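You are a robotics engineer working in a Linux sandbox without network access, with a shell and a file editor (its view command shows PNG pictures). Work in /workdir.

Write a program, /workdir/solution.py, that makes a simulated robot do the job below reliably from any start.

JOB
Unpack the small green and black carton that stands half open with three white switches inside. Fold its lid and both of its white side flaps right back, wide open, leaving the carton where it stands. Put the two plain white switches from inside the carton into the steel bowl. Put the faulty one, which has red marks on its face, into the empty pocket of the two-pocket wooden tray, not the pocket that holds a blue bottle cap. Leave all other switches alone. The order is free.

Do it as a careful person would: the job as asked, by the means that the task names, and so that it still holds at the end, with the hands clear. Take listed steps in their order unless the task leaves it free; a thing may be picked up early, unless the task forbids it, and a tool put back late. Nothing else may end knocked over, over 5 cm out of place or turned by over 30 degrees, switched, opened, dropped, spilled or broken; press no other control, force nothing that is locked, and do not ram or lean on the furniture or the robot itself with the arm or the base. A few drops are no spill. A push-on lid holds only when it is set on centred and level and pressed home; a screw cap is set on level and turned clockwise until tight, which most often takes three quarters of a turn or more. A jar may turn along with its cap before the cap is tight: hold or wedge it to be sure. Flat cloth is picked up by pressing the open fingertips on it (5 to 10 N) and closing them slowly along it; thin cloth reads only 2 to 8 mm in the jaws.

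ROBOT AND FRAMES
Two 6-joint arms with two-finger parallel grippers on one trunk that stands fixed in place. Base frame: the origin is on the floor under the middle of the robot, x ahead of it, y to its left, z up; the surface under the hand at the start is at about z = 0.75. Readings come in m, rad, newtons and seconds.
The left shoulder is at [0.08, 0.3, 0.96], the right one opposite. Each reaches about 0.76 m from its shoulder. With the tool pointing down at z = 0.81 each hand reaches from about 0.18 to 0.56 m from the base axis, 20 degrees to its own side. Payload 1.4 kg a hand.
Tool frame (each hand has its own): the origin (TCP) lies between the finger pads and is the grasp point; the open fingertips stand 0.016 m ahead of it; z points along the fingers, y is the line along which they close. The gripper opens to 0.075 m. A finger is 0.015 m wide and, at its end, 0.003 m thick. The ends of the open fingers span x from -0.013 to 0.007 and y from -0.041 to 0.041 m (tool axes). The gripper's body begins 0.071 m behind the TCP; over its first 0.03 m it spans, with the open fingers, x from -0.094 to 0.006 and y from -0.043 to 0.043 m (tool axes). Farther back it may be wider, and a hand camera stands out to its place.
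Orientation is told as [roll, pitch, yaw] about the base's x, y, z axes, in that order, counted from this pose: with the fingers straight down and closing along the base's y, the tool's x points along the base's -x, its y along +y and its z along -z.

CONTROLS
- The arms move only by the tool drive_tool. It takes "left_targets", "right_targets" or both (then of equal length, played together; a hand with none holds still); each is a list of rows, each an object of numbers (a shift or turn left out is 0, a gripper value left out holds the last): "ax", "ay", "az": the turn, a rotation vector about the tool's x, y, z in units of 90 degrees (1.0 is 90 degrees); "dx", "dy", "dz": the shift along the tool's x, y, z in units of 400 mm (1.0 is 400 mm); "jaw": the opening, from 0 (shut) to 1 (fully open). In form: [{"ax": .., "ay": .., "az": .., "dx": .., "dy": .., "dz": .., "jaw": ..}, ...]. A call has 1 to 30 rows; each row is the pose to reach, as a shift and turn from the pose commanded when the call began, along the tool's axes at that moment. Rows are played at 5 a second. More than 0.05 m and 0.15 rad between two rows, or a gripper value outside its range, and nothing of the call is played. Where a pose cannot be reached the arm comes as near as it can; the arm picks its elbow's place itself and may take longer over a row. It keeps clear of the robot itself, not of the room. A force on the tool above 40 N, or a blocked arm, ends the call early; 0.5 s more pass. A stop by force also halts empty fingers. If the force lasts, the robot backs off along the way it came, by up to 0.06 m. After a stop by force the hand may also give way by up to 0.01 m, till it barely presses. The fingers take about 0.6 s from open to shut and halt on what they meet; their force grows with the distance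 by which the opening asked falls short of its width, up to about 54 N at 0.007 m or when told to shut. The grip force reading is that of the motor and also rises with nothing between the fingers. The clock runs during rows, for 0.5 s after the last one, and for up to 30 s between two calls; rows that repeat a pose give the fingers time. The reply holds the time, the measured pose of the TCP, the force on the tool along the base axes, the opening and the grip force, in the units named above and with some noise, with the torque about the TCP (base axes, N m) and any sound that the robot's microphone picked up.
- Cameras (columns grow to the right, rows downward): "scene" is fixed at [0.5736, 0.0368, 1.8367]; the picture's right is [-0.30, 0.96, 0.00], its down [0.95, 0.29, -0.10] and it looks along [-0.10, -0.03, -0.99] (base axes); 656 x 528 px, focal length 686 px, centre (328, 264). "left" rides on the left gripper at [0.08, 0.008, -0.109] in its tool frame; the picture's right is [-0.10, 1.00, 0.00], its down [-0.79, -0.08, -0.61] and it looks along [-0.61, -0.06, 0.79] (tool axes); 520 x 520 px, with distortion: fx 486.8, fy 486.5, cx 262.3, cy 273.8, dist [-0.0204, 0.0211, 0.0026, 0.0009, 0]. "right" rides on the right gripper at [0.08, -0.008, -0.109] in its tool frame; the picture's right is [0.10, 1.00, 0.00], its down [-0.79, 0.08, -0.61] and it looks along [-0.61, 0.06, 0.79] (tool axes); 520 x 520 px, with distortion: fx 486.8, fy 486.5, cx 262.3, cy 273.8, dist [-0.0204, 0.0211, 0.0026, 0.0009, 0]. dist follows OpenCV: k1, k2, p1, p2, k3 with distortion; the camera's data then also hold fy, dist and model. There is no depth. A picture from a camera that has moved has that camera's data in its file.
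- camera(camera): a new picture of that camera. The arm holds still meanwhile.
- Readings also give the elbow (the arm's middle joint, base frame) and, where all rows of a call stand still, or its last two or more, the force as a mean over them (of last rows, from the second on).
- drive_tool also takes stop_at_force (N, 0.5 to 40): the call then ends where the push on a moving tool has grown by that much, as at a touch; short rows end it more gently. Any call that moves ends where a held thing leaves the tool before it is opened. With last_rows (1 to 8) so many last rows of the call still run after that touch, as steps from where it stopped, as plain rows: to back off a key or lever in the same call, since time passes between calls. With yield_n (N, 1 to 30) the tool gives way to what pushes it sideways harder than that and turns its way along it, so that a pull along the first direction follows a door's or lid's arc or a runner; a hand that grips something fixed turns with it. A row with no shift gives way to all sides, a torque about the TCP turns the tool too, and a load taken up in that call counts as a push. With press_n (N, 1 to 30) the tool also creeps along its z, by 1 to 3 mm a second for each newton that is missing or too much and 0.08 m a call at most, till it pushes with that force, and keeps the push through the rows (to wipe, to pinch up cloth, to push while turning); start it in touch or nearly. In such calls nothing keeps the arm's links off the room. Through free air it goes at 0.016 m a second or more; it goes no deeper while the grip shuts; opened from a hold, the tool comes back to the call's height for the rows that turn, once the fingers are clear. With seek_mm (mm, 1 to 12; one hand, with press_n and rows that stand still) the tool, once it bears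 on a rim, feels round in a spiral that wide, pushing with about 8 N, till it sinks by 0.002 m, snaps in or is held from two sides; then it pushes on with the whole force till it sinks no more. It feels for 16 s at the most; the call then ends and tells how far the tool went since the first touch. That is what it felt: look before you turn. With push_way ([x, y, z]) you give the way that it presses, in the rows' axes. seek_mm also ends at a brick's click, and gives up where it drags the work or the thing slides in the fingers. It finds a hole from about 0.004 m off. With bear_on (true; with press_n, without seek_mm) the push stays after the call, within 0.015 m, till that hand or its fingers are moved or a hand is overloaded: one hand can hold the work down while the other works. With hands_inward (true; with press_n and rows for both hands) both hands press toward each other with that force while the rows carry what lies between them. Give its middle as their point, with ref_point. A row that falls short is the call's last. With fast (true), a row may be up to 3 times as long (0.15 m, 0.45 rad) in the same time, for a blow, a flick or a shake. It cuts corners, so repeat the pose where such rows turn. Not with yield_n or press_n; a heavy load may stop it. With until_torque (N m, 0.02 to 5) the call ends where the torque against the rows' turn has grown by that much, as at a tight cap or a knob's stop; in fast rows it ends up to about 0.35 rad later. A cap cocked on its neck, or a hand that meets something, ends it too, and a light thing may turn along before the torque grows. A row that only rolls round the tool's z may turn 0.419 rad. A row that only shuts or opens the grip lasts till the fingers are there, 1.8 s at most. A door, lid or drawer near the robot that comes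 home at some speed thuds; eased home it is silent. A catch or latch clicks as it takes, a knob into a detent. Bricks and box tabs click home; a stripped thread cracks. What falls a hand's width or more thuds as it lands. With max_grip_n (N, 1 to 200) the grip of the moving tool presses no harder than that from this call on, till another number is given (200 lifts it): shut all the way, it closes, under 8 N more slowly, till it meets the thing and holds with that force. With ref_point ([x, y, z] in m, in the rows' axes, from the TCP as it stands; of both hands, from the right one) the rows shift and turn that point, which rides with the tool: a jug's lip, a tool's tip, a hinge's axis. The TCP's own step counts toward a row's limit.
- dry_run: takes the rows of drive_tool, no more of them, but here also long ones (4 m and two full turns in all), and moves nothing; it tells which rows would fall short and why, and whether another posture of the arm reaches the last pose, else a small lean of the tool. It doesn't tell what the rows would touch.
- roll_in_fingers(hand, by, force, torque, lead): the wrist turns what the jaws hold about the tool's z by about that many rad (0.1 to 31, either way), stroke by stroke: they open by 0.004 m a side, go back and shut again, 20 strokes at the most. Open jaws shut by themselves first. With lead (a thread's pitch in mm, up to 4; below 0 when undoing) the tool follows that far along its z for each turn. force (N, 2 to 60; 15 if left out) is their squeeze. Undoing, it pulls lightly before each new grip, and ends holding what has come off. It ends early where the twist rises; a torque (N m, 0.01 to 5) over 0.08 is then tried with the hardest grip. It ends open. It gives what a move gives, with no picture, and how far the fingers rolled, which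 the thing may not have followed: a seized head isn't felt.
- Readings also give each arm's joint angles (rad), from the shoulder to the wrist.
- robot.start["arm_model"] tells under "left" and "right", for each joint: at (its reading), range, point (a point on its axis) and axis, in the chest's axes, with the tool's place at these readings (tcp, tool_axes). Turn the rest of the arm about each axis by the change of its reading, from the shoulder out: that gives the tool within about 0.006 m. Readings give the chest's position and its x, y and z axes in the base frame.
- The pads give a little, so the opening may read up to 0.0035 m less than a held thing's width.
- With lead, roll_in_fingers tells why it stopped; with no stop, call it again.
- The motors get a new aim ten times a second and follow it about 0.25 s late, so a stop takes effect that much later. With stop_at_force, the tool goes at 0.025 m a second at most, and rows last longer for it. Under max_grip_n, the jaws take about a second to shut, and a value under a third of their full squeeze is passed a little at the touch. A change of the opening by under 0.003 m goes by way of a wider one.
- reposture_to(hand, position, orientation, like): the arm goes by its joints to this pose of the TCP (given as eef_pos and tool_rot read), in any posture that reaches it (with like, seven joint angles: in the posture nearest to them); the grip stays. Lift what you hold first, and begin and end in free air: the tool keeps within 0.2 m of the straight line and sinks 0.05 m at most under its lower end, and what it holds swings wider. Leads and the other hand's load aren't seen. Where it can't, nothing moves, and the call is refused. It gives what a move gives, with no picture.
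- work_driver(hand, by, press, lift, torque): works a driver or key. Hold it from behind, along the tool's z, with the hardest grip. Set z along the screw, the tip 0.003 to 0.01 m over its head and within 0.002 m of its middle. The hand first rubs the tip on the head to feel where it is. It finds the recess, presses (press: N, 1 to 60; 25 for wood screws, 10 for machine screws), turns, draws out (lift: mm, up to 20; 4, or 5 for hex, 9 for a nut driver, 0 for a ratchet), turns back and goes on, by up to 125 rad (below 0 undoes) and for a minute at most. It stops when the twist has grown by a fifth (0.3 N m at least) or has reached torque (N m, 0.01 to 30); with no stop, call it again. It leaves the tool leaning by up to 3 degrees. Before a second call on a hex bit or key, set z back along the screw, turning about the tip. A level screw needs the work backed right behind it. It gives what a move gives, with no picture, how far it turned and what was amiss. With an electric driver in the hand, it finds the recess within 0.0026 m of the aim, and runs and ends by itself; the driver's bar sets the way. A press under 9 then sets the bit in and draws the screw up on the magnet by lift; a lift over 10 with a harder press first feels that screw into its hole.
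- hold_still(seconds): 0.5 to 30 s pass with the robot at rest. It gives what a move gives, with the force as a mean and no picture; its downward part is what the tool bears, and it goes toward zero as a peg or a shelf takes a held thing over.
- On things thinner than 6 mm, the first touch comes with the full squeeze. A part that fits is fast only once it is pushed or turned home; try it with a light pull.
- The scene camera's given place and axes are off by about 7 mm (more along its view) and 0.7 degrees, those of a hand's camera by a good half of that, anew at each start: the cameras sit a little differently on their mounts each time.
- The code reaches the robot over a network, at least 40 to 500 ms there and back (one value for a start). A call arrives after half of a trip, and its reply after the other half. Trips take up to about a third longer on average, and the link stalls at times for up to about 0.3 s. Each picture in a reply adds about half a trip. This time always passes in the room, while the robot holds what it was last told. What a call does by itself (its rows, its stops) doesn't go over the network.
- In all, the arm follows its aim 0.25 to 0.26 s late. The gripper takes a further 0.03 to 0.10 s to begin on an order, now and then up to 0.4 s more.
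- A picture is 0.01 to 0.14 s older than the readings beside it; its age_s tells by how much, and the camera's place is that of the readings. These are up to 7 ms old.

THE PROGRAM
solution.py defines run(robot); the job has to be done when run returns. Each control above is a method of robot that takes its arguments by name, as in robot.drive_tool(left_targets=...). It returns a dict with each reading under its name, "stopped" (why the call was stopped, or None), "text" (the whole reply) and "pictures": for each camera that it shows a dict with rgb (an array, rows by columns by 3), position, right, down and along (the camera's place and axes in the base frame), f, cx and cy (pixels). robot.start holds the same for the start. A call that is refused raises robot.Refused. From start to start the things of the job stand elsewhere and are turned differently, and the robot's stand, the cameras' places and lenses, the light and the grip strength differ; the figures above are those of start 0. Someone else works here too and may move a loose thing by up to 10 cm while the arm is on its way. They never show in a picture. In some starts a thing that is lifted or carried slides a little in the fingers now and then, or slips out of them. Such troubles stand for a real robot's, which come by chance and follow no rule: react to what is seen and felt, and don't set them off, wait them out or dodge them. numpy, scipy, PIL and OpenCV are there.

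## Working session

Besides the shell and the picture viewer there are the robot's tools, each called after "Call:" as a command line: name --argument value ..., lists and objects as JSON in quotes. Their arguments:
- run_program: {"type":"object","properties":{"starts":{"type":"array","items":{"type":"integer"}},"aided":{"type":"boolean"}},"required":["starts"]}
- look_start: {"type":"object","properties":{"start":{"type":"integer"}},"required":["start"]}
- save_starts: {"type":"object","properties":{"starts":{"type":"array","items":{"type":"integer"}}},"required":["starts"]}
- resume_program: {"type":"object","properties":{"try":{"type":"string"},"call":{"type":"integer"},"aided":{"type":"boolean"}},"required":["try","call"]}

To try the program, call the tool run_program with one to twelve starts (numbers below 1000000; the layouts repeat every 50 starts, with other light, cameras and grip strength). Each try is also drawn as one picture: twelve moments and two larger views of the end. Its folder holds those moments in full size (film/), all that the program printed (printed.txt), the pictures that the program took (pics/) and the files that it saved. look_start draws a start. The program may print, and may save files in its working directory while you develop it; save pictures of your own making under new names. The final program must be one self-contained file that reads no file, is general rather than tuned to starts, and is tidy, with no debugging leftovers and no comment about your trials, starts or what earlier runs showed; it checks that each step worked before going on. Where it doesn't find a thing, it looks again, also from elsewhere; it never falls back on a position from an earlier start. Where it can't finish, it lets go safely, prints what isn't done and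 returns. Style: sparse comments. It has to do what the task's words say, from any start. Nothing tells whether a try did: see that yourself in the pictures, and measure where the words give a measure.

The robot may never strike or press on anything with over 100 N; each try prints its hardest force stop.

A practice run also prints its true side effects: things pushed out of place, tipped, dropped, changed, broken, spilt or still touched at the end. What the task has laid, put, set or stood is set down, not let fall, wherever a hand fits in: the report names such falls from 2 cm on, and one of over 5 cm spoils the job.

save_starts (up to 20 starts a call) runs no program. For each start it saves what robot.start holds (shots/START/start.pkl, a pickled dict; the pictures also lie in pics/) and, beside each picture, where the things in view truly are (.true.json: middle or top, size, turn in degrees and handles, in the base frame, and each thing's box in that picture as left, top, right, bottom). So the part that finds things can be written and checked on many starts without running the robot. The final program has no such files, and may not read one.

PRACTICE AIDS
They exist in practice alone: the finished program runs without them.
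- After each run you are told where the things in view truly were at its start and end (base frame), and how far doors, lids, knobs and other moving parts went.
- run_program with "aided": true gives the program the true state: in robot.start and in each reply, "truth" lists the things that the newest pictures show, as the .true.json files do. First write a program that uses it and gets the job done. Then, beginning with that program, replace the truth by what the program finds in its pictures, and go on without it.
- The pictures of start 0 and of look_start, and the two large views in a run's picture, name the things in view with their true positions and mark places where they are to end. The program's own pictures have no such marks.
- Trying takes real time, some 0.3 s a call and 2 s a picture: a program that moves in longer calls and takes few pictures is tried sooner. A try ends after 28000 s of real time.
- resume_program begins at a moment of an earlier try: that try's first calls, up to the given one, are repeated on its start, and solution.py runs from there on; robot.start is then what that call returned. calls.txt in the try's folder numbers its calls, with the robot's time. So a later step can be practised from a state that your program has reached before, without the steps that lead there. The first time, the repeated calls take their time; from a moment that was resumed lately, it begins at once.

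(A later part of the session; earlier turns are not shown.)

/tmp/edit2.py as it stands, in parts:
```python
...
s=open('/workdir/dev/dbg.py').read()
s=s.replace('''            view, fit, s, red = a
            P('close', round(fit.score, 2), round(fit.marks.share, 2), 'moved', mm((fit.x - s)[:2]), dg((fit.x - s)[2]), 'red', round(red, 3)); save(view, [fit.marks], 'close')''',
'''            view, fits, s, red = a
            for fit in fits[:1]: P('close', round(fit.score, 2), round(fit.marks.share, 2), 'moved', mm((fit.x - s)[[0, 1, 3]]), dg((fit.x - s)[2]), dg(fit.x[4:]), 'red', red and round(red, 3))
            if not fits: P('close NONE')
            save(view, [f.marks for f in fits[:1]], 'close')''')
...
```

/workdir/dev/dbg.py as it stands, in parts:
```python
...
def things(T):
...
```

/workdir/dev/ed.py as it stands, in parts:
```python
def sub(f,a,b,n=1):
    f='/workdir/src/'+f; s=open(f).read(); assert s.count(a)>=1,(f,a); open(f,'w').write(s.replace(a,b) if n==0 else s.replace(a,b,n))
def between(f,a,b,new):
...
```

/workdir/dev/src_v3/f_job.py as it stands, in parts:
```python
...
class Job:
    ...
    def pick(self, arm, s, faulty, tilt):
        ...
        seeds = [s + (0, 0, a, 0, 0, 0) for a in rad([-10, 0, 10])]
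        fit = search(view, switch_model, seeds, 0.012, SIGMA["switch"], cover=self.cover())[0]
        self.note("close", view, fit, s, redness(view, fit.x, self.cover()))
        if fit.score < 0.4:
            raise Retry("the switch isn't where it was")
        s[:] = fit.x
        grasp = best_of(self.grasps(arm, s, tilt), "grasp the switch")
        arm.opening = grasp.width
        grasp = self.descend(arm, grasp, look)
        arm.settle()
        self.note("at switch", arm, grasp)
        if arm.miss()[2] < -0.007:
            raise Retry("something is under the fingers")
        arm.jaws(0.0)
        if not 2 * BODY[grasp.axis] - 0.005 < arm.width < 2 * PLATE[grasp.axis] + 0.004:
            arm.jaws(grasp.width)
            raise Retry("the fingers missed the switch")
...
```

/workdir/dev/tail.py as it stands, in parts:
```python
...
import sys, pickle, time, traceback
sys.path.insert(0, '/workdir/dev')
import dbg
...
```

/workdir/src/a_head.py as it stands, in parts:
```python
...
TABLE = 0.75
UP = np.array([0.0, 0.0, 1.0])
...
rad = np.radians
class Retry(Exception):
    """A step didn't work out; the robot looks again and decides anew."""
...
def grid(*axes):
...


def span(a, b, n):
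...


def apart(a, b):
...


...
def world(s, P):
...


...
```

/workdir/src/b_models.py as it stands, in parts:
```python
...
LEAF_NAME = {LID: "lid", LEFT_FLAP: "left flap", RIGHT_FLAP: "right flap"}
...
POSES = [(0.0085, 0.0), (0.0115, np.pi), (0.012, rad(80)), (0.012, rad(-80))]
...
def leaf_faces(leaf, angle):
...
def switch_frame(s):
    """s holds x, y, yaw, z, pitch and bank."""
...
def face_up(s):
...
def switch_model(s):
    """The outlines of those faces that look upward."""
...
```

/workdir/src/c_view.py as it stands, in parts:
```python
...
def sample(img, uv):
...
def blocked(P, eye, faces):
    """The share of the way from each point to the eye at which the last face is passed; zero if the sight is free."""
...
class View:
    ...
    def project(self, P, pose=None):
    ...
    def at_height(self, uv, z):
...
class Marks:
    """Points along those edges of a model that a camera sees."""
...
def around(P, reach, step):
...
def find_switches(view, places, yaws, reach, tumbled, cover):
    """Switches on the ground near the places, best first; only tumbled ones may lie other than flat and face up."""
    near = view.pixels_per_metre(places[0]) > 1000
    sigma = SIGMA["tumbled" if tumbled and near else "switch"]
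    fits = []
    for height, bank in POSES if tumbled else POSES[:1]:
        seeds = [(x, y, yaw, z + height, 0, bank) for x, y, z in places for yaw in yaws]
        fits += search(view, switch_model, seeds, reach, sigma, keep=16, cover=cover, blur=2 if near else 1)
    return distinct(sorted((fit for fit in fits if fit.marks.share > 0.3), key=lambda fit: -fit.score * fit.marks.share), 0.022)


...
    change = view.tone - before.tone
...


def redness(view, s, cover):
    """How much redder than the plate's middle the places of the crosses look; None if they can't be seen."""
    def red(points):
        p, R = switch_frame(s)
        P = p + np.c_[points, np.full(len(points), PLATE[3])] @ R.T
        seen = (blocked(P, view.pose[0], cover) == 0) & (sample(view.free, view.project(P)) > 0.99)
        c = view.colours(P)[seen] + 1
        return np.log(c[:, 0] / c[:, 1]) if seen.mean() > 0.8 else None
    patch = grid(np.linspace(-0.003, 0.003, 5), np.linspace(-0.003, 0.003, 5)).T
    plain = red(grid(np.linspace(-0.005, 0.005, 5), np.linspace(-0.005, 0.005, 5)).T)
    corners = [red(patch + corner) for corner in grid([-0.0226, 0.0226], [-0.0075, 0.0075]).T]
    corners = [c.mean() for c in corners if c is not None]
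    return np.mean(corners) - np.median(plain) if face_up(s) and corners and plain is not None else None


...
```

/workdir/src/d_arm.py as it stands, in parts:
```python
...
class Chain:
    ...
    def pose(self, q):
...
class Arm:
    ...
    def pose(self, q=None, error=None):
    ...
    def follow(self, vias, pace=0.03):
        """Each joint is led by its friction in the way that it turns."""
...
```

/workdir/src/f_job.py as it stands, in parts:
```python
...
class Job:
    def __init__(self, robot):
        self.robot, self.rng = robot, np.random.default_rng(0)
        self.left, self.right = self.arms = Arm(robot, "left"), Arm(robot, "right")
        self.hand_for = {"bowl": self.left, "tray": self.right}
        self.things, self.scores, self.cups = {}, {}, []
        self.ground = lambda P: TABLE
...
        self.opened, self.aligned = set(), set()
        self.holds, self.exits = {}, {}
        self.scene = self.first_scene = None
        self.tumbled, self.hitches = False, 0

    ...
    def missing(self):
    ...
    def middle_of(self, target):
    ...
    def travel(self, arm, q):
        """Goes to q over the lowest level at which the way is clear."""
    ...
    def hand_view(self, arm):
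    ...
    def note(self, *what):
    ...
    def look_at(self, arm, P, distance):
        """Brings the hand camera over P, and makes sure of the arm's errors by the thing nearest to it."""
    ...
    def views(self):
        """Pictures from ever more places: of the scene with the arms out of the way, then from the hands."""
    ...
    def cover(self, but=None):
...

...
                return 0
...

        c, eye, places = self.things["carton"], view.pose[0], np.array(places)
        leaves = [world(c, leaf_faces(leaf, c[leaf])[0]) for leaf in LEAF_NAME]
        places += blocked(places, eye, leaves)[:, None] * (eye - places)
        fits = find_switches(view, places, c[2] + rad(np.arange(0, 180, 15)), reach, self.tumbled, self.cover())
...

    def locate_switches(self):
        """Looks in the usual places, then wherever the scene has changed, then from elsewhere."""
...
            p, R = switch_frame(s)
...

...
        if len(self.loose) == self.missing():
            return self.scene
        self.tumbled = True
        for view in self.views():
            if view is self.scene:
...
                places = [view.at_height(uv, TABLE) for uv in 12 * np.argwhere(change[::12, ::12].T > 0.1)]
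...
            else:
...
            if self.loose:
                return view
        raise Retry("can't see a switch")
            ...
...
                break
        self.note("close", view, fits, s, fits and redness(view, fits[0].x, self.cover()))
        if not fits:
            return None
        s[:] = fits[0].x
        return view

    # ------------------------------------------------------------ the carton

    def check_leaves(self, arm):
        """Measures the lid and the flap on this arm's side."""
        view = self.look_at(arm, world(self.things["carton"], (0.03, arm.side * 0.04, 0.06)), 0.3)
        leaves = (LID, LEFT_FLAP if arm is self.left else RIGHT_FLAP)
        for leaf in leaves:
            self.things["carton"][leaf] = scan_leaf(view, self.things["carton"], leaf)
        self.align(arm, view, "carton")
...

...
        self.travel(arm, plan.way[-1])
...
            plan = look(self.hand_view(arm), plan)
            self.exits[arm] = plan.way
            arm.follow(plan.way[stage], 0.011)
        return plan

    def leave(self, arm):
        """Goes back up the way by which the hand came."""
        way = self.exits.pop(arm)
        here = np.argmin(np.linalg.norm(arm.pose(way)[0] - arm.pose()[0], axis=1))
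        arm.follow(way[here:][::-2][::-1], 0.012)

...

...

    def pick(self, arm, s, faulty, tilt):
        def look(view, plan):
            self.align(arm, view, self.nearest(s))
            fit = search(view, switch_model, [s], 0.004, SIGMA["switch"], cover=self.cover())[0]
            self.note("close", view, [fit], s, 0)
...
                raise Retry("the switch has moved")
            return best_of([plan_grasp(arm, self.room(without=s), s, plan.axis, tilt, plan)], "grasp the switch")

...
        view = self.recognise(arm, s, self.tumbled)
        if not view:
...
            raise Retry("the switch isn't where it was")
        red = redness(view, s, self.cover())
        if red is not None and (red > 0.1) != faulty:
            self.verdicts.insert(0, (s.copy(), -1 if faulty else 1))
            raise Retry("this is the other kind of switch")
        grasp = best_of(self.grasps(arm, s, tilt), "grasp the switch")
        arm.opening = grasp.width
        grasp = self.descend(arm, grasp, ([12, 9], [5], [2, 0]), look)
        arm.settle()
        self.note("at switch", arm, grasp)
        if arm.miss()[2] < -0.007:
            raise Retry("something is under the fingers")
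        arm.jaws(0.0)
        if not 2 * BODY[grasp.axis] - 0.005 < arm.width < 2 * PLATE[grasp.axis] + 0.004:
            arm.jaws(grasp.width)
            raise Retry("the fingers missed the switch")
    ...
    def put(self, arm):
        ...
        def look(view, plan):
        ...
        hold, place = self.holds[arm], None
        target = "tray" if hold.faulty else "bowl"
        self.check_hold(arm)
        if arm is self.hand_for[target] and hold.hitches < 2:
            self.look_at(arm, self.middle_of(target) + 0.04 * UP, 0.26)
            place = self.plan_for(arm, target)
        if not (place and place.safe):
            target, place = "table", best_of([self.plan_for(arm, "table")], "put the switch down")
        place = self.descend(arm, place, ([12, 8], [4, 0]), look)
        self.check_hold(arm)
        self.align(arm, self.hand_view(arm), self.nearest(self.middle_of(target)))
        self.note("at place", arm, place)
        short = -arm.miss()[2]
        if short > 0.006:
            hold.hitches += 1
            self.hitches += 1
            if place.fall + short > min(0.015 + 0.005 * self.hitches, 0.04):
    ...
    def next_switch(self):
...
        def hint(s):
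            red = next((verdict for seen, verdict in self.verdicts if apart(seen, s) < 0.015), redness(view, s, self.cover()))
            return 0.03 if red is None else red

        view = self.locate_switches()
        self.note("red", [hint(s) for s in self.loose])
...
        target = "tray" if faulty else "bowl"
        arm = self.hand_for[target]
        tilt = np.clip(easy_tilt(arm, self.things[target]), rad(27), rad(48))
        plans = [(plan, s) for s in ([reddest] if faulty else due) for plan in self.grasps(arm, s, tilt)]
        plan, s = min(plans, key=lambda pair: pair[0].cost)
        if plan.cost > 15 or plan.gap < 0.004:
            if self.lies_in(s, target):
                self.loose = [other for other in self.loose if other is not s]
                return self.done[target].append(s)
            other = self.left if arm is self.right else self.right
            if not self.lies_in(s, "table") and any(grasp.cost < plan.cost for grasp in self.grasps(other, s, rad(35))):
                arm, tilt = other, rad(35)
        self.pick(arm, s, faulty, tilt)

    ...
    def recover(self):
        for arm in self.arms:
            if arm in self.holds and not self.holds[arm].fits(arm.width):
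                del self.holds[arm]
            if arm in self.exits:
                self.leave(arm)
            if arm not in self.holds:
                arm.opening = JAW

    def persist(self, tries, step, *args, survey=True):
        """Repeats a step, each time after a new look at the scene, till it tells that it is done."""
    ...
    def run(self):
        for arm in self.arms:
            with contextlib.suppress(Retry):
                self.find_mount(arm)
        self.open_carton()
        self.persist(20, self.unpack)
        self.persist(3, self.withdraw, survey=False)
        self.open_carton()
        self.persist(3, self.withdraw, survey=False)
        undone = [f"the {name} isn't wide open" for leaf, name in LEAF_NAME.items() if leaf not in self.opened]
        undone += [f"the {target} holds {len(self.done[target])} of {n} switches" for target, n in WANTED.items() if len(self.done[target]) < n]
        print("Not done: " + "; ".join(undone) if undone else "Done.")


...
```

```bash
cd /workdir && cat > /tmp/edit4.py <<'E'
import sys; sys.path.insert(0,'/workdir/dev')
from ed import *
between('c_view.py','def changed_places','def redness','''def change_map(view, before):
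    change = view.tone - before.tone
    return cv2.GaussianBlur(np.abs(change - np.median(change)), (0, 0), 2) * view.free * before.free


''')
sub('c_view.py','key=lambda fit: -fit.score), 0.022)','key=lambda fit: -fit.score * fit.marks.share), 0.022)')
between('f_job.py','    def spot_switches(','    # ------------------------------------------------------------ the carton','''    def spot_switches(self, view, places, reach, trust):
        """Lists the loose switches at the places, or on a leaf before them. A doubtful match counts by trust(pose)."""
        def merit(fit):
            match = fit.score * fit.marks.share
            if any(apart(fit.x, s) < 0.02 for s in self.done["bowl"] + self.done["tray"]):
                return 0
            if face_up(fit.x) and match > 0.8:
                return match
            return match * trust(fit.x) * all(apart(fit.x, s) > 0.015 for s in self.mirages)

        c, eye, places = self.things["carton"], view.pose[0], np.array(places)
        leaves = [world(c, leaf_faces(leaf, c[leaf])[0]) for leaf in LEAF_NAME]
        places += blocked(places, eye, leaves)[:, None] * (eye - places)
        fits = find_switches(view, places, c[2] + rad(np.arange(0, 180, 15)), reach, self.tumbled, self.cover())
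        self.note("switches", view, sorted(fits, key=merit, reverse=True))
        self.loose = [fit.x for fit in sorted(fits, key=merit, reverse=True) if merit(fit) > 0.4][:self.missing()]

    def locate_switches(self):
        """Looks in the usual places, then wherever the scene has changed, then from elsewhere."""
        def changed(s):
            p, R = switch_frame(s)
            return min(sample(change, view.project(p + span(-R[:, 0], R[:, 0], 7) * 0.02)).mean() / 0.15, 1)

        self.first_scene, self.tumbled = self.first_scene or self.scene, False
        floor = grid([-0.025, 0, 0.025], np.linspace(-0.075, 0.075, 7), [0.002]).T
        usual = [*world(self.things["carton"], floor), self.middle_of("table")]
        self.spot_switches(self.scene, usual, 0.014, lambda s: 0)
        if len(self.loose) == self.missing():
            return self.scene
        self.tumbled = True
        for view in self.views():
            if view is self.scene:
                change = change_map(view, self.first_scene)
                places = [view.at_height(uv, TABLE) for uv in 12 * np.argwhere(change[::12, ::12].T > 0.1)]
                self.spot_switches(view, usual + list(filter(in_workspace, places)), 0.014, lambda s: max(changed(s), 0.6 * face_up(s)))
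            else:
                places = [(*xy, TABLE) for xy in around(view.at_height(view.c, TABLE), 0.18, 0.06)]
                self.spot_switches(view, places, 0.03, lambda s: 0.75)
            if self.loose:
                return view
        raise Retry("can't see a switch")

    def recognise(self, arm, s, tumbled):
        """Takes a close look and corrects a switch's pose, unless it is hidden from there; None if it is gone."""
        centre = switch_frame(s)[0]
        view = self.look_at(arm, centre, 0.24)
        if Marks(view, switch_model(s), cover=self.cover()).share < 0.4:
            return view
        for freely in sorted({tumbled, True}):
            fits = find_switches(view, [centre - POSES[0][0] * UP], s[2] + rad([-15, 0, 15]), 0.015, freely, self.cover())
            fits = [fit for fit in fits if fit.score > 0.45 and apart(fit.x, s) < 0.025]
            if fits and fits[0].score > 0.65:
                break
        self.note("close", view, fits, s, fits and redness(view, fits[0].x, self.cover()))
        if not fits:
            return None
        s[:] = fits[0].x
        return view

''')
between('f_job.py','    def descend(','    def leave(','''    def descend(self, arm, plan, stages, look):
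        """Goes down a plan's way in stages; before each, look checks a new picture and refines the plan."""
        self.travel(arm, plan.way[-1])
        for stage in stages:
            plan = look(self.hand_view(arm), plan)
            self.exits[arm] = plan.way
            arm.follow(plan.way[stage], 0.011)
        return plan

''')
sub('f_job.py','self.descend(arm, grasp, look)','self.descend(arm, grasp, ([12, 9], [5], [2, 0]), look)')
sub('f_job.py','self.descend(arm, place, look)','self.descend(arm, place, ([12, 8], [4, 0]), look)')
sub('f_job.py','''            if len(Marks(view, switch_model(s), cover=self.cover()).uv) > 25 and (fit.score < 0.3 or apart(fit.x, s) > 0.004):
''','''            in_sight = len(Marks(view, switch_model(s), cover=self.cover()).uv) > 25
            if in_sight and self.tries_at(s) < 2 and (fit.score < 0.3 or apart(fit.x, s) > 0.004):
''')
sub('f_job.py','''        view = self.recognise(arm, s, self.tumbled)
        if not view:
''','''        self.attempts.append(s.copy())
        view = self.recognise(arm, s, self.tumbled)
        if not view:
            self.mirages.append(s.copy())
''')
sub('f_job.py','''    def pick(self''','''    def tries_at(self, s):
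        return sum(apart(s, earlier) < 0.012 for earlier in self.attempts)

    def pick(self''')
between('f_job.py','        """The faulty switch goes first','        target = "tray" if faulty','''        """The faulty switch goes first, so that all later ones are plain, however they lie; an awkward one waits."""
        def hint(s):
            red = next((verdict for seen, verdict in self.verdicts if apart(seen, s) < 0.015), redness(view, s, self.cover()))
            return 0.03 if red is None else red

        view = self.locate_switches()
        self.note("red", [hint(s) for s in self.loose])
        reddest = max(self.loose, key=hint)
        fewest = min(self.tries_at(s) // 2 for s in self.loose)
        due = [s for s in self.loose if self.tries_at(s) // 2 == fewest]
        faulty = not self.done["tray"] and any(s is reddest for s in due) and (hint(reddest) >= 0.03 or len(self.loose) == self.missing())
''')
sub('f_job.py','for s in ([s] if faulty else self.loose) for','for s in ([reddest] if faulty else due) for')
sub('f_job.py','''        self.loose, self.done, self.verdicts = [], {"bowl": [], "tray": []}, []
''','''        self.loose, self.done = [], {"bowl": [], "tray": []}
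        self.attempts, self.mirages, self.verdicts = [], [], []
''')
sub('f_job.py','''                del self.holds[arm]
                self.tumbled = True
''','''                del self.holds[arm]
''')
sub('f_job.py','self.persist(16,','self.persist(20,')
E
python3 /tmp/edit4.py && dev/build.sh dev/tail.py
```

```text
1504 solution.py
```

Call:
run_program --starts '[224,225,226,227,228,230,231,232]'

```text
start 224: the program ran to its end; ended at 359 s after 135 calls; force stops 0; side effects: none; picture: runs/020_start224/film.png
truly, at the start (base frame, m): small pale green carton lid middle [0.591, 0.03, 0.885], turned to 86.1 degrees (shut 0.0, open 170.0); small pale green carton left flap middle [0.542, 0.115, 0.842], turned to 64.9 degrees (shut 0.0, open 175.0); small pale green carton right flap middle [0.542, -0.055, 0.842], turned to 64.9 degrees (shut 0.0, open 175.0); red-crossed returned switch middle [0.535, 0.03, 0.76], turned 180.0 degrees; divided wooden tray near part top [0.539, -0.23, 0.755], turned -180.0 degrees; piano switch middle [0.535, 0.08, 0.76], turned 180.0 degrees; steel bowl middle [0.657, 0.328, 0.773], turned -174.0 degrees; piano switch middle [0.535, -0.02, 0.76], turned 180.0 degrees; plastic cup middle [0.415, 0.26, 0.788], turned -180.0 degrees; blue bottle cap middle [0.447, -0.23, 0.763], turned -180.0 degrees; divided wooden tray middle [0.495, -0.23, 0.777], turned -180.0 degrees; yellow duster middle [0.525, -0.404, 0.757], its own corners [[0.631, -0.328, 0.751], [0.41, -0.31, 0.753], [0.419, -0.486, 0.751], [0.603, -0.504, 0.751]], 67% lying open; kitchen scale middle [0.475, 0.49, 0.759], turned 180.0 degrees; piano switch rocker middle [0.535, 0.08, 0.771], turned to 0.0 degrees (shut 0.0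, open 10.0); yellow insulating tape middle [0.672, -0.275, 0.777], turned -180.0 degrees; red insulating tape middle [0.665, -0.266, 0.759], turned -180.0 degrees
truly, at the end (base frame, m): small pale green carton lid middle [0.666, 0.03, 0.831], turned to 168.7 degrees (shut 0.0, open 170.0); small pale green carton left flap middle [0.542, 0.161, 0.816], turned to 175.0 degrees (shut 0.0, open 175.0); small pale green carton right flap middle [0.542, -0.101, 0.816], turned to 174.6 degrees (shut 0.0, open 175.0); red-crossed returned switch middle [0.541, -0.232, 0.763], turned -174.0 degrees; divided wooden tray near part top [0.539, -0.23, 0.755], turned 180.0 degrees; piano switch middle [0.658, 0.341, 0.767], turned 148.0 degrees; steel bowl middle [0.656, 0.33, 0.773], turned -173.0 degrees; piano switch middle [0.657, 0.308, 0.765], turned -178.0 degrees; plastic cup middle [0.415, 0.26, 0.788], turned -180.0 degrees; kitchen scale tare button middle [0.42, 0.576, 0.769], slid to -0.0 (shut 0.0, open 0.002); kitchen scale middle [0.475, 0.49, 0.759], turned 180.0 degrees; blue bottle cap middle [0.447, -0.23, 0.763], turned 180.0 degrees; yellow duster middle [0.525, -0.404, 0.757], its own corners [[0.631, -0.328, 0.751], [0.41, -0.31, 0.753], [0.419, -0.486, 0.751], [0.603, -0.504, 0.751]], 67% lying open; divided wooden tray middle [0.495, -0.23, 0.777], turned 180.0 degrees; piano switch rocker middle [0.541, -0.232, 0.774], turned to 0.0 degrees (shut 0.0, open 10.0)
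truly, parts that move: small pale green carton lid turns from 0 (shut) to 170 (open) degrees: 86.1 at the start, 86.1 to 168.7 on the way, 168.7 at the end; small pale green carton left flap turns from 0 (shut) to 175 (open) degrees: 64.9 at the start, 64.9 to 175 on the way, 175 at the end; small pale green carton right flap turns from 0 (shut) to 175 (open) degrees: 64.9 at the start, 64.9 to 174.6 on the way, 174.6 at the end; piano switch rocker turns from 0 (shut) to 10 (open) degrees: 0 at the start, 0 to 0 on the way, 0 at the end; kitchen scale tare button slides from 0 (shut) to 2 (open) mm: -0 at the start, -0 to -0 on the way, -0 at the end; piano switch rocker turns from 0 (shut) to 10 (open) degrees: 0 at the start, 0 to 0 on the way, 0 at the end; piano switch rocker turns from 0 (shut) to 10 (open) degrees: 0 at the start, 0 to 0 on the way, 0 at the end; piano switch rocker turns from 0 (shut) to 10 (open) degrees: 0 at the start, 0 to 0 on the way, 0 at the end
Looking again: the switch has moved
Done.
cpu 54

start 225: the program ran to its end; ended at 298 s after 124 calls; force stops 0; side effects: none; picture: runs/020_start225/film.png
truly, at the start (base frame, m): small pale green carton lid middle [0.587, 0.03, 0.885], turned to 86.1 degrees (shut 0.0, open 170.0); small pale green carton left flap middle [0.538, 0.115, 0.842], turned to 64.9 degrees (shut 0.0, open 175.0); small pale green carton right flap middle [0.538, -0.055, 0.842], turned to 64.9 degrees (shut 0.0, open 175.0); red-crossed returned switch middle [0.531, 0.03, 0.76], turned 180.0 degrees; divided wooden tray near part top [0.535, -0.23, 0.755], turned -180.0 degrees; piano switch middle [0.531, 0.08, 0.76], turned 180.0 degrees; steel bowl middle [0.671, 0.32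, 0.773], turned -96.0 degrees; piano switch middle [0.531, -0.02, 0.76], turned 180.0 degrees; plastic cup middle [0.411, 0.26, 0.788], turned -180.0 degrees; blue bottle cap middle [0.443, -0.23, 0.763], turned -180.0 degrees; divided wooden tray middle [0.491, -0.23, 0.777], turned -180.0 degrees; kitchen scale middle [0.471, 0.49, 0.759], turned 180.0 degrees; piano switch rocker middle [0.531, 0.08, 0.771], turned to 0.0 degrees (shut 0.0, open 10.0); yellow duster middle [0.625, -0.404, 0.757], its own corners [[0.731, -0.328, 0.751], [0.51, -0.31, 0.753], [0.519, -0.486, 0.751], [0.703, -0.504, 0.751]], 67% lying open; kitchen scale tare button middle [0.416, 0.576, 0.769], slid to -0.0 (shut 0.0, open 0.002); piano switch rocker middle [0.531, 0.03, 0.771], turned to 0.0 degrees (shut 0.0, open 10.0)
truly, at the end (base frame, m): small pale green carton lid middle [0.662, 0.03, 0.829], turned to 170.0 degrees (shut 0.0, open 170.0); small pale green carton left flap middle [0.538, 0.161, 0.816], turned to 175.0 degrees (shut 0.0, open 175.0); small pale green carton right flap middle [0.538, -0.101, 0.818], turned to 171.6 degrees (shut 0.0, open 175.0); red-crossed returned switch middle [0.538, -0.231, 0.763], turned -173.0 degrees; divided wooden tray near part top [0.535, -0.23, 0.755], turned 180.0 degrees; piano switch middle [0.669, 0.338, 0.765], turned -154.0 degrees; steel bowl middle [0.671, 0.32, 0.773], turned -96.0 degrees; piano switch middle [0.671, 0.302, 0.765], turned -171.0 degrees; plastic cup middle [0.411, 0.26, 0.788], turned -180.0 degrees; kitchen scale middle [0.471, 0.49, 0.759], turned 180.0 degrees; kitchen scale tare button middle [0.416, 0.576, 0.769], slid to -0.0 (shut 0.0, open 0.002); blue bottle cap middle [0.443, -0.23,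 0.763], turned 180.0 degrees; divided wooden tray middle [0.491, -0.23, 0.777], turned 180.0 degrees; piano switch rocker middle [0.538, -0.231, 0.774], turned to 0.0 degrees (shut 0.0, open 10.0); yellow duster middle [0.625, -0.404, 0.757], its own corners [[0.731, -0.328, 0.751], [0.51, -0.31, 0.753], [0.519, -0.486, 0.751], [0.703, -0.504, 0.751]], 67% lying open
truly, parts that move: small pale green carton lid turns from 0 (shut) to 170 (open) degrees: 86.1 at the start, 86.1 to 170 on the way, 170 at the end; small pale green carton left flap turns from 0 (shut) to 175 (open) degrees: 64.9 at the start, 64.9 to 175 on the way, 175 at the end; small pale green carton right flap turns from 0 (shut) to 175 (open) degrees: 64.9 at the start, 64.9 to 171.6 on the way, 171.6 at the end; piano switch rocker turns from 0 (shut) to 10 (open) degrees: 0 at the start, 0 to 0 on the way, 0 at the end; kitchen scale tare button slides from 0 (shut) to 2 (open) mm: -0 at the start, -0 to -0 on the way, -0 at the end; piano switch rocker turns from 0 (shut) to 10 (open) degrees: 0 at the start, 0 to 0 on the way, 0 at the end; piano switch rocker turns from 0 (shut) to 10 (open) degrees: 0 at the start, 0 to 0 on the way, 0 at the end; piano switch rocker turns from 0 (shut) to 10 (open) degrees: 0 at the start, 0 to 0 on the way, 0 at the end
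Done.
cpu 48

start 226: the program ran to its end; ended at 287 s after 125 calls; force stops 0; side effects: none; picture: runs/020_start226/film.png
truly, at the start (base frame, m): small pale green carton lid middle [0.612, -0.02, 0.885], turned to 86.1 degrees (shut 0.0, open 170.0); small pale green carton left flap middle [0.563, 0.065, 0.842], turned to 64.9 degrees (shut 0.0, open 175.0); small pale green carton right flap middle [0.563, -0.105, 0.842], turned to 64.9 degrees (shut 0.0, open 175.0); red-crossed returned switch middle [0.556, -0.02, 0.76], turned 180.0 degrees; divided wooden tray near part top [0.56, -0.28, 0.755], turned -180.0 degrees; piano switch middle [0.556, 0.03, 0.76], turned 180.0 degrees; steel bowl middle [0.555, 0.25, 0.773], turned -88.0 degrees; piano switch middle [0.556, -0.07, 0.76], turned 180.0 degrees; blue bottle cap middle [0.468, -0.28, 0.763], turned -180.0 degrees; plastic cup middle [0.436, 0.21, 0.788], turned -180.0 degrees; divided wooden tray middle [0.516, -0.28, 0.777], turned -180.0 degrees; kitchen scale middle [0.496, 0.44, 0.759], turned 180.0 degrees; kitchen scale tare button middle [0.441, 0.526, 0.769], slid to -0.0 (shut 0.0, open 0.002); piano switch rocker middle [0.556, -0.07, 0.771], turned to 0.0 degrees (shut 0.0, open 10.0); piano switch rocker middle [0.556, 0.03, 0.771], turned to 0.0 degrees (shut 0.0, open 10.0); yellow duster middle [0.675, -0.454, 0.757], its own corners [[0.781, -0.378, 0.751], [0.56, -0.36, 0.753], [0.569, -0.536, 0.751], [0.753, -0.554, 0.751]], 67% lying open
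truly, at the end (base frame, m): small pale green carton lid middle [0.687, -0.02, 0.83], turned to 169.2 degrees (shut 0.0, open 170.0); small pale green carton left flap middle [0.563, 0.111, 0.816], turned to 175.0 degrees (shut 0.0, open 175.0); small pale green carton right flap middle [0.563, -0.151, 0.816], turned to 174.9 degrees (shut 0.0, open 175.0); red-crossed returned switch middle [0.561, -0.281, 0.763], turned -176.0 degrees; divided wooden tray near part top [0.56, -0.28, 0.755], turned -180.0 degrees; piano switch middle [0.555, 0.232, 0.765], turned 171.0 degrees; steel bowl middle [0.555, 0.251, 0.773], turned -88.0 degrees; piano switch middle [0.561, 0.27, 0.765], turned 166.0 degrees; kitchen scale tare button middle [0.441, 0.526, 0.769], slid to -0.0 (shut 0.0, open 0.002); blue bottle cap middle [0.468, -0.28, 0.763], turned -180.0 degrees; kitchen scale middle [0.496, 0.44, 0.759], turned 180.0 degrees; plastic cup middle [0.436, 0.21, 0.788], turned -180.0 degrees; divided wooden tray middle [0.516, -0.28, 0.777], turned -180.0 degrees; piano switch rocker middle [0.561, -0.281, 0.774], turned to 0.0 degrees (shut 0.0, open 10.0); piano switch rocker middle [0.561, 0.27, 0.776], turned to 0.0 degrees (shut 0.0, open 10.0); piano switch rocker middle [0.555, 0.232, 0.776], turned to 0.0 degrees (shut 0.0, open 10.0)
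truly, parts that move: small pale green carton lid turns from 0 (shut) to 170 (open) degrees: 86.1 at the start, 86.1 to 169.2 on the way, 169.2 at the end; small pale green carton left flap turns from 0 (shut) to 175 (open) degrees: 64.9 at the start, 64.9 to 175 on the way, 175 at the end; small pale green carton right flap turns from 0 (shut) to 175 (open) degrees: 64.9 at the start, 64.9 to 174.9 on the way, 174.9 at the end; kitchen scale tare button slides from 0 (shut) to 2 (open) mm: -0 at the start, -0 to -0 on the way, -0 at the end; piano switch rocker turns from 0 (shut) to 10 (open) degrees: 0 at the start, 0 to 0 on the way, 0 at the end; piano switch rocker turns from 0 (shut) to 10 (open) degrees: 0 at the start, 0 to 0 on the way, 0 at the end; piano switch rocker turns from 0 (shut) to 10 (open) degrees: 0 at the start, 0 to 0 on the way, 0 at the end; piano switch rocker turns from 0 (shut) to 10 (open) degrees: 0 at the start, 0 to 0 on the way, 0 at the end
Done.
cpu 49

start 227: the program ran to its end; ended at 327 s after 134 calls; force stops 0; side effects: none; picture: runs/020_start227/film.png
truly, at the start (base frame, m): small pale green carton lid middle [0.602, 0.03, 0.885], turned to 86.1 degrees (shut 0.0, open 170.0); small pale green carton left flap middle [0.553, 0.115, 0.842], turned to 64.9 degrees (shut 0.0, open 175.0); small pale green carton right flap middle [0.553, -0.055, 0.842], turned to 64.9 degrees (shut 0.0, open 175.0); red-crossed returned switch middle [0.546, 0.03, 0.76], turned 180.0 degrees; divided wooden tray near part top [0.55, -0.23, 0.755], turned -180.0 degrees; piano switch middle [0.546, 0.08, 0.76], turned 180.0 degrees; steel bowl middle [0.667, 0.327, 0.773], turned -149.0 degrees; piano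 switch middle [0.546, -0.02, 0.76], turned 180.0 degrees; plastic cup middle [0.426, 0.26, 0.788], turned -180.0 degrees; blue bottle cap middle [0.458, -0.23, 0.763], turned -180.0 degrees; divided wooden tray middle [0.506, -0.23, 0.777], turned -180.0 degrees; kitchen scale middle [0.486, 0.49, 0.759], turned 180.0 degrees; yellow duster middle [0.575, -0.404, 0.757], its own corners [[0.681, -0.328, 0.751], [0.46, -0.31, 0.753], [0.469, -0.486, 0.751], [0.653, -0.504, 0.751]], 67% lying open; piano switch rocker middle [0.546, 0.08, 0.771], turned to 0.0 degrees (shut 0.0, open 10.0); piano switch rocker middle [0.546, 0.03, 0.771], turned to 0.0 degrees (shut 0.0, open 10.0); small pale green carton middle [0.546, 0.03, 0.782], turned -90.0 degrees
truly, at the end (base frame, m): small pale green carton lid middle [0.677, 0.03, 0.83], turned to 169.4 degrees (shut 0.0, open 170.0); small pale green carton left flap middle [0.553, 0.161, 0.816], turned to 175.0 degrees (shut 0.0, open 175.0); small pale green carton right flap middle [0.553, -0.101, 0.816], turned to 174.8 degrees (shut 0.0, open 175.0); red-crossed returned switch middle [0.553, -0.23, 0.763], turned -173.0 degrees; divided wooden tray near part top [0.55, -0.23, 0.755], turned 180.0 degrees; piano switch middle [0.671, 0.307, 0.765], turned -166.0 degrees; steel bowl middle [0.667, 0.327, 0.773], turned -149.0 degrees; piano switch middle [0.666, 0.347, 0.765], turned -170.0 degrees; plastic cup middle [0.426, 0.26, 0.788], turned -180.0 degrees; kitchen scale middle [0.486, 0.49, 0.759], turned 180.0 degrees; blue bottle cap middle [0.458, -0.23, 0.763], turned 180.0 degrees; divided wooden tray middle [0.506, -0.23, 0.777], turned 180.0 degrees; yellow duster middle [0.575, -0.404, 0.757], its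 own corners [[0.681, -0.328, 0.751], [0.46, -0.31, 0.753], [0.469, -0.486, 0.751], [0.653, -0.504, 0.751]], 67% lying open; piano switch rocker middle [0.553, -0.23, 0.774], turned to 0.0 degrees (shut 0.0, open 10.0)
truly, parts that move: small pale green carton lid turns from 0 (shut) to 170 (open) degrees: 86.1 at the start, 86.1 to 169.4 on the way, 169.4 at the end; small pale green carton left flap turns from 0 (shut) to 175 (open) degrees: 64.9 at the start, 64.9 to 175 on the way, 175 at the end; small pale green carton right flap turns from 0 (shut) to 175 (open) degrees: 64.9 at the start, 64.9 to 174.8 on the way, 174.8 at the end; piano switch rocker turns from 0 (shut) to 10 (open) degrees: 0 at the start, 0 to 0 on the way, 0 at the end; piano switch rocker turns from 0 (shut) to 10 (open) degrees: 0 at the start, 0 to 0 on the way, -0 at the end; piano switch rocker turns from 0 (shut) to 10 (open) degrees: 0 at the start, 0 to 0 on the way, 0 at the end; piano switch rocker turns from 0 (shut) to 10 (open) degrees: 0 at the start, 0 to 0 on the way, 0 at the end; piano switch rocker turns from 0 (shut) to 10 (open) degrees: 0 at the start, 0 to 0 on the way, 0 at the end
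Looking again: the switch has moved
Done.
cpu 53

start 228: the program ran to its end; ended at 325 s after 126 calls; force stops 0; side effects: none; picture: runs/020_start228/film.png
truly, at the start (base frame, m): small pale green carton lid middle [0.654, -0.02, 0.885], turned to 86.1 degrees (shut 0.0, open 170.0); small pale green carton left flap middle [0.605, 0.065, 0.842], turned to 64.9 degrees (shut 0.0, open 175.0); small pale green carton right flap middle [0.605, -0.105, 0.842], turned to 64.9 degrees (shut 0.0, open 175.0); red-crossed returned switch middle [0.598, -0.02, 0.76], turned 180.0 degrees; divided wooden tray near part top [0.602, -0.28, 0.755], turned -180.0 degrees; piano switch middle [0.598, 0.03, 0.76], turned 180.0 degrees; steel bowl middle [0.672, 0.175, 0.773], turned -159.0 degrees; piano switch middle [0.598, -0.07, 0.76], turned 180.0 degrees; plastic cup middle [0.478, 0.21, 0.788], turned -180.0 degrees; blue bottle cap middle [0.51, -0.28, 0.763], turned -180.0 degrees; divided wooden tray middle [0.558, -0.28, 0.777], turned -180.0 degrees; kitchen scale middle [0.538, 0.44, 0.759], turned 180.0 degrees; kitchen scale tare button middle [0.483, 0.526, 0.769], slid to -0.0 (shut 0.0, open 0.002); yellow duster middle [0.575, -0.454, 0.757], its own corners [[0.681, -0.378, 0.751], [0.46, -0.36, 0.753], [0.469, -0.536, 0.751], [0.653, -0.554, 0.751]], 67% lying open; piano switch rocker middle [0.598, -0.07, 0.771], turned to 0.0 degrees (shut 0.0, open 10.0); red insulating tape middle [0.715, -0.316, 0.759], turned -180.0 degrees
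truly, at the end (base frame, m): small pale green carton lid middle [0.729, -0.02, 0.83], turned to 169.6 degrees (shut 0.0, open 170.0); small pale green carton left flap middle [0.605, 0.111, 0.816], turned to 175.0 degrees (shut 0.0, open 175.0); small pale green carton right flap middle [0.605, -0.151, 0.816], turned to 174.5 degrees (shut 0.0, open 175.0); red-crossed returned switch middle [0.6, -0.281, 0.763], turned 178.0 degrees; divided wooden tray near part top [0.602, -0.28, 0.755], turned 180.0 degrees; piano switch middle [0.655, 0.161, 0.765], turned 128.0 degrees; steel bowl middle [0.672, 0.175, 0.773], turned -159.0 degrees; piano switch middle [0.685, 0.188, 0.765], turned 152.0 degrees; kitchen scale tare button middle [0.483, 0.526, 0.769], slid to -0.0 (shut 0.0, open 0.002); plastic cup middle [0.478, 0.21, 0.788], turned -180.0 degrees; kitchen scale middle [0.538, 0.44, 0.759], turned 180.0 degrees; blue bottle cap middle [0.51, -0.28, 0.763], turned 180.0 degrees; divided wooden tray middle [0.558, -0.28, 0.777], turned 180.0 degrees; yellow duster middle [0.575, -0.454, 0.757], its own corners [[0.681, -0.378, 0.751], [0.46, -0.36, 0.753], [0.469, -0.536, 0.751], [0.653, -0.554, 0.751]], 67% lying open; piano switch rocker middle [0.6, -0.281, 0.774], turned to 0.0 degrees (shut 0.0, open 10.0)
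truly, parts that move: small pale green carton lid turns from 0 (shut) to 170 (open) degrees: 86.1 at the start, 86.1 to 169.6 on the way, 169.6 at the end; small pale green carton left flap turns from 0 (shut) to 175 (open) degrees: 64.9 at the start, 64.9 to 175 on the way, 175 at the end; small pale green carton right flap turns from 0 (shut) to 175 (open) degrees: 64.9 at the start, 64.9 to 174.5 on the way, 174.5 at the end; kitchen scale tare button slides from 0 (shut) to 2 (open) mm: -0 at the start, -0 to -0 on the way, -0 at the end; piano switch rocker turns from 0 (shut) to 10 (open) degrees: 0 at the start, 0 to 0 on the way, 0 at the end; piano switch rocker turns from 0 (shut) to 10 (open) degrees: 0 at the start, 0 to 0 on the way, 0 at the end; piano switch rocker turns from 0 (shut) to 10 (open) degrees: 0 at the start, 0 to 0 on the way, 0 at the end; piano switch rocker turns from 0 (shut) to 10 (open) degrees: 0 at the start, 0 to 0 on the way, 0 at the end
Done.
cpu 47

start 230: the program ran to its end; ended at 429 s after 174 calls; force stops 0; side effects: none; picture: runs/020_start230/film.png
truly, at the start (base frame, m): small pale green carton lid middle [0.575, -0.07, 0.885], turned to 86.1 degrees (shut 0.0, open 170.0); small pale green carton left flap middle [0.526, 0.015, 0.842], turned to 64.9 degrees (shut 0.0, open 175.0); small pale green carton right flap middle [0.526, -0.155, 0.842], turned to 64.9 degrees (shut 0.0, open 175.0); red-crossed returned switch middle [0.519, -0.07, 0.76], turned 180.0 degrees; divided wooden tray near part top [0.523, -0.33, 0.755], turned -180.0 degrees; piano switch middle [0.519, -0.02, 0.76], turned 180.0 degrees; steel bowl middle [0.639, 0.178, 0.773], turned -108.0 degrees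; piano switch middle [0.519, -0.12, 0.76], turned 180.0 degrees; blue bottle cap middle [0.431, -0.33, 0.763], turned -180.0 degrees; divided wooden tray middle [0.479, -0.33, 0.777], turned -180.0 degrees; kitchen scale middle [0.459, 0.39, 0.759], turned 180.0 degrees; plastic cup middle [0.399, 0.16, 0.788], turned -180.0 degrees; piano switch rocker middle [0.519, -0.12, 0.771], turned to 0.0 degrees (shut 0.0, open 10.0); piano switch rocker middle [0.519, -0.07, 0.771], turned to 0.0 degrees (shut 0.0, open 10.0); small pale green carton middle [0.519, -0.07, 0.782], turned -90.0 degrees; piano switch rocker middle [0.519, -0.02, 0.771], turned to 0.0 degrees (shut 0.0, open 10.0)
truly, at the end (base frame, m): small pale green carton lid middle [0.65, -0.07, 0.83], turned to 169.5 degrees (shut 0.0, open 170.0); small pale green carton left flap middle [0.526, 0.061, 0.816], turned to 173.6 degrees (shut 0.0, open 175.0); small pale green carton right flap middle [0.526, -0.201, 0.816], turned to 174.8 degrees (shut 0.0, open 175.0); red-crossed returned switch middle [0.526, -0.332, 0.763], turned 177.0 degrees; divided wooden tray near part top [0.523, -0.33, 0.755], turned 180.0 degrees; piano switch middle [0.638, 0.195, 0.765], turned -171.0 degrees; steel bowl middle [0.639, 0.178, 0.773], turned -108.0 degrees; piano switch middle [0.634, 0.159, 0.765], turned 170.0 degrees; kitchen scale tare button middle [0.404, 0.476, 0.769], slid to -0.0 (shut 0.0, open 0.002); blue bottle cap middle [0.431, -0.33, 0.763], turned 180.0 degrees; kitchen scale middle [0.459, 0.39, 0.759], turned 180.0 degrees; divided wooden tray middle [0.479, -0.33, 0.777], turned 180.0 degrees; piano switch rocker middle [0.526, -0.332, 0.774], turned to 0.0 degrees (shut 0.0, open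 10.0); plastic cup middle [0.399, 0.16, 0.788], turned -180.0 degrees; yellow duster middle [0.625, -0.504, 0.757], its own corners [[0.731, -0.428, 0.751], [0.51, -0.41, 0.753], [0.519, -0.586, 0.751], [0.703, -0.604, 0.751]], 67% lying open
truly, parts that move: small pale green carton lid turns from 0 (shut) to 170 (open) degrees: 86.1 at the start, 86.1 to 169.5 on the way, 169.5 at the end; small pale green carton left flap turns from 0 (shut) to 175 (open) degrees: 64.9 at the start, 64.9 to 173.6 on the way, 173.6 at the end; small pale green carton right flap turns from 0 (shut) to 175 (open) degrees: 64.9 at the start, 64.9 to 174.8 on the way, 174.8 at the end; piano switch rocker turns from 0 (shut) to 10 (open) degrees: 0 at the start, 0 to 0 on the way, 0 at the end; piano switch rocker turns from 0 (shut) to 10 (open) degrees: 0 at the start, 0 to 0 on the way, 0 at the end; piano switch rocker turns from 0 (shut) to 10 (open) degrees: 0 at the start, 0 to 0 on the way, 0 at the end; piano switch rocker turns from 0 (shut) to 10 (open) degrees: 0 at the start, 0 to 0 on the way, 0 at the end; kitchen scale tare button slides from 0 (shut) to 2 (open) mm: -0 at the start, -0 to -0 on the way, -0 at the end
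Looking again: the switch has moved
Looking again: the fingers missed the switch
Looking again: the right hand doesn't see the carton where it was
Done.
cpu 74

start 231: the program ran to its end; ended at 288 s after 124 calls; force stops 0; side effects: none; picture: runs/020_start231/film.png
truly, at the start (base frame, m): small pale green carton lid middle [0.648, -0.02, 0.885], turned to 86.1 degrees (shut 0.0, open 170.0); small pale green carton left flap middle [0.599, 0.065, 0.842], turned to 64.9 degrees (shut 0.0, open 175.0); small pale green carton right flap middle [0.599, -0.105, 0.842], turned to 64.9 degrees (shut 0.0, open 175.0); red-crossed returned switch middle [0.592, -0.02, 0.76], turned 180.0 degrees; divided wooden tray near part top [0.596, -0.28, 0.755], turned -180.0 degrees; piano switch middle [0.592, 0.03, 0.76], turned 180.0 degrees; steel bowl middle [0.685, 0.241, 0.773], turned -74.0 degrees; piano switch middle [0.592, -0.07, 0.76], turned 180.0 degrees; plastic cup middle [0.472, 0.21, 0.788], turned -180.0 degrees; blue bottle cap middle [0.504, -0.28, 0.763], turned -180.0 degrees; divided wooden tray middle [0.552, -0.28, 0.777], turned -180.0 degrees; kitchen scale middle [0.532, 0.44, 0.759], turned 180.0 degrees; kitchen scale tare button middle [0.477, 0.526, 0.769], slid to -0.0 (shut 0.0, open 0.002); yellow duster middle [0.625, -0.454, 0.757], its own corners [[0.731, -0.378, 0.751], [0.51, -0.36, 0.753], [0.519, -0.536, 0.751], [0.703, -0.554, 0.751]], 67% lying open; piano switch rocker middle [0.592, -0.07, 0.771], turned to 0.0 degrees (shut 0.0, open 10.0); piano switch rocker middle [0.592, 0.03, 0.771], turned to 0.0 degrees (shut 0.0, open 10.0)
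truly, at the end (base frame, m): small pale green carton lid middle [0.723, -0.02, 0.829], turned to 170.0 degrees (shut 0.0, open 170.0); small pale green carton left flap middle [0.599, 0.111, 0.816], turned to 175.0 degrees (shut 0.0, open 175.0); small pale green carton right flap middle [0.599, -0.151, 0.816], turned to 173.8 degrees (shut 0.0, open 175.0); red-crossed returned switch middle [0.597, -0.279, 0.763], turned -177.0 degrees; divided wooden tray near part top [0.596, -0.28, 0.755], turned 180.0 degrees; piano switch middle [0.687, 0.262, 0.765], turned -179.0 degrees; steel bowl middle [0.685, 0.241, 0.773], turned -74.0 degrees; piano switch middle [0.686, 0.229, 0.767], turned 163.0 degrees; kitchen scale tare button middle [0.477, 0.526, 0.769], slid to -0.0 (shut 0.0, open 0.002); plastic cup middle [0.472, 0.21, 0.788], turned -180.0 degrees; kitchen scale middle [0.532, 0.44, 0.759], turned 180.0 degrees; blue bottle cap middle [0.504, -0.28, 0.763], turned 180.0 degrees; divided wooden tray middle [0.552, -0.28, 0.777], turned 180.0 degrees; piano switch rocker middle [0.597, -0.279, 0.774], turned to 0.0 degrees (shut 0.0, open 10.0); yellow duster middle [0.625, -0.454, 0.757], its own corners [[0.731, -0.378, 0.751], [0.51, -0.36, 0.753], [0.519, -0.536, 0.751], [0.703, -0.554, 0.751]], 67% lying open
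truly, parts that move: small pale green carton lid turns from 0 (shut) to 170 (open) degrees: 86.1 at the start, 86.1 to 170 on the way, 170 at the end; small pale green carton left flap turns from 0 (shut) to 175 (open) degrees: 64.9 at the start, 64.9 to 175 on the way, 175 at the end; small pale green carton right flap turns from 0 (shut) to 175 (open) degrees: 64.9 at the start, 64.9 to 173.8 on the way, 173.8 at the end; kitchen scale tare button slides from 0 (shut) to 2 (open) mm: -0 at the start, -0 to -0 on the way, -0 at the end; piano switch rocker turns from 0 (shut) to 10 (open) degrees: 0 at the start, 0 to 0 on the way, 0 at the end; piano switch rocker turns from 0 (shut) to 10 (open) degrees: 0 at the start, 0 to 0 on the way, 0 at the end; piano switch rocker turns from 0 (shut) to 10 (open) degrees: 0 at the start, 0 to 0 on the way, 0 at the end; amber battery catch turns from 0 (shut) to 12 (open) degrees: -0 at the start, -0 to -0 on the way, -0 at the end
Done.
cpu 49

start 232: the program ran to its end; ended at 314 s after 124 calls; force stops 0; side effects: none; picture: runs/020_start232/film.png
truly, at the start (base frame, m): small pale green carton lid middle [0.566, 0.027, 0.885], turned to 86.1 degrees (shut 0.0, open 170.0); small pale green carton left flap middle [0.517, 0.112, 0.842], turned to 64.9 degrees (shut 0.0, open 175.0); small pale green carton right flap middle [0.517, -0.058, 0.842], turned to 64.9 degrees (shut 0.0, open 175.0); red-crossed returned switch middle [0.51, 0.027, 0.76], turned 180.0 degrees; divided wooden tray near part top [0.514, -0.233, 0.755], turned -180.0 degrees; piano switch middle [0.51, 0.077, 0.76], turned 180.0 degrees; steel bowl middle [0.534, 0.233, 0.773], turned 150.0 degrees;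 piano switch middle [0.51, -0.023, 0.76], turned 180.0 degrees; plastic cup middle [0.39, 0.257, 0.788], turned -180.0 degrees; blue bottle cap middle [0.422, -0.233, 0.763], turned -180.0 degrees; divided wooden tray middle [0.47, -0.233, 0.777], turned -180.0 degrees; kitchen scale middle [0.45, 0.487, 0.759], turned -180.0 degrees; yellow duster middle [0.575, -0.454, 0.757], its own corners [[0.681, -0.378, 0.751], [0.46, -0.36, 0.753], [0.469, -0.536, 0.751], [0.653, -0.554, 0.751]], 67% lying open; piano switch rocker middle [0.51, 0.077, 0.771], turned to 0.0 degrees (shut 0.0, open 10.0); piano switch rocker middle [0.51, 0.027, 0.771], turned to 0.0 degrees (shut 0.0, open 10.0); small pale green carton middle [0.51, 0.027, 0.782], turned -90.0 degrees
truly, at the end (base frame, m): small pale green carton lid middle [0.641, 0.025, 0.829], turned to 170.0 degrees (shut 0.0, open 170.0); small pale green carton left flap middle [0.517, 0.156, 0.816], turned to 175.0 degrees (shut 0.0, open 175.0); small pale green carton right flap middle [0.517, -0.106, 0.818], turned to 171.6 degrees (shut 0.0, open 175.0); red-crossed returned switch middle [0.515, -0.234, 0.763], turned -173.0 degrees; divided wooden tray near part top [0.514, -0.233, 0.755], turned -180.0 degrees; piano switch middle [0.549, 0.25, 0.765], turned 133.0 degrees; steel bowl middle [0.534, 0.234, 0.773], turned 150.0 degrees; piano switch middle [0.522, 0.221, 0.765], turned 144.0 degrees; plastic cup middle [0.39, 0.257, 0.788], turned -180.0 degrees; kitchen scale middle [0.45, 0.487, 0.759], turned -180.0 degrees; blue bottle cap middle [0.422, -0.233, 0.763], turned 180.0 degrees; divided wooden tray middle [0.47, -0.233, 0.777], turned -180.0 degrees; piano switch rocker middle [0.515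, -0.234, 0.774], turned to 0.0 degrees (shut 0.0, open 10.0); piano switch rocker middle [0.522, 0.221, 0.776], turned to 0.0 degrees (shut 0.0, open 10.0); piano switch rocker middle [0.549, 0.25, 0.776], turned to 0.0 degrees (shut 0.0, open 10.0); yellow duster middle [0.575, -0.454, 0.757], its own corners [[0.681, -0.378, 0.751], [0.46, -0.36, 0.753], [0.469, -0.536, 0.751], [0.653, -0.554, 0.751]], 67% lying open
truly, parts that move: small pale green carton lid turns from 0 (shut) to 170 (open) degrees: 86.1 at the start, 86.1 to 170 on the way, 170 at the end; small pale green carton left flap turns from 0 (shut) to 175 (open) degrees: 64.9 at the start, 64.9 to 175 on the way, 175 at the end; small pale green carton right flap turns from 0 (shut) to 175 (open) degrees: 64.9 at the start, 64.9 to 171.6 on the way, 171.6 at the end; piano switch rocker turns from 0 (shut) to 10 (open) degrees: 0 at the start, 0 to 0 on the way, 0 at the end; piano switch rocker turns from 0 (shut) to 10 (open) degrees: 0 at the start, 0 to 0 on the way, 0 at the end; piano switch rocker turns from 0 (shut) to 10 (open) degrees: 0 at the start, 0 to 0 on the way, 0 at the end; piano switch rocker turns from 0 (shut) to 10 (open) degrees: 0 at the start, 0 to 0 on the way, 0 at the end; piano switch rocker turns from 0 (shut) to 10 (open) degrees: -0 at the start, -0 to -0 on the way, -0 at the end
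Done.
cpu 48
```

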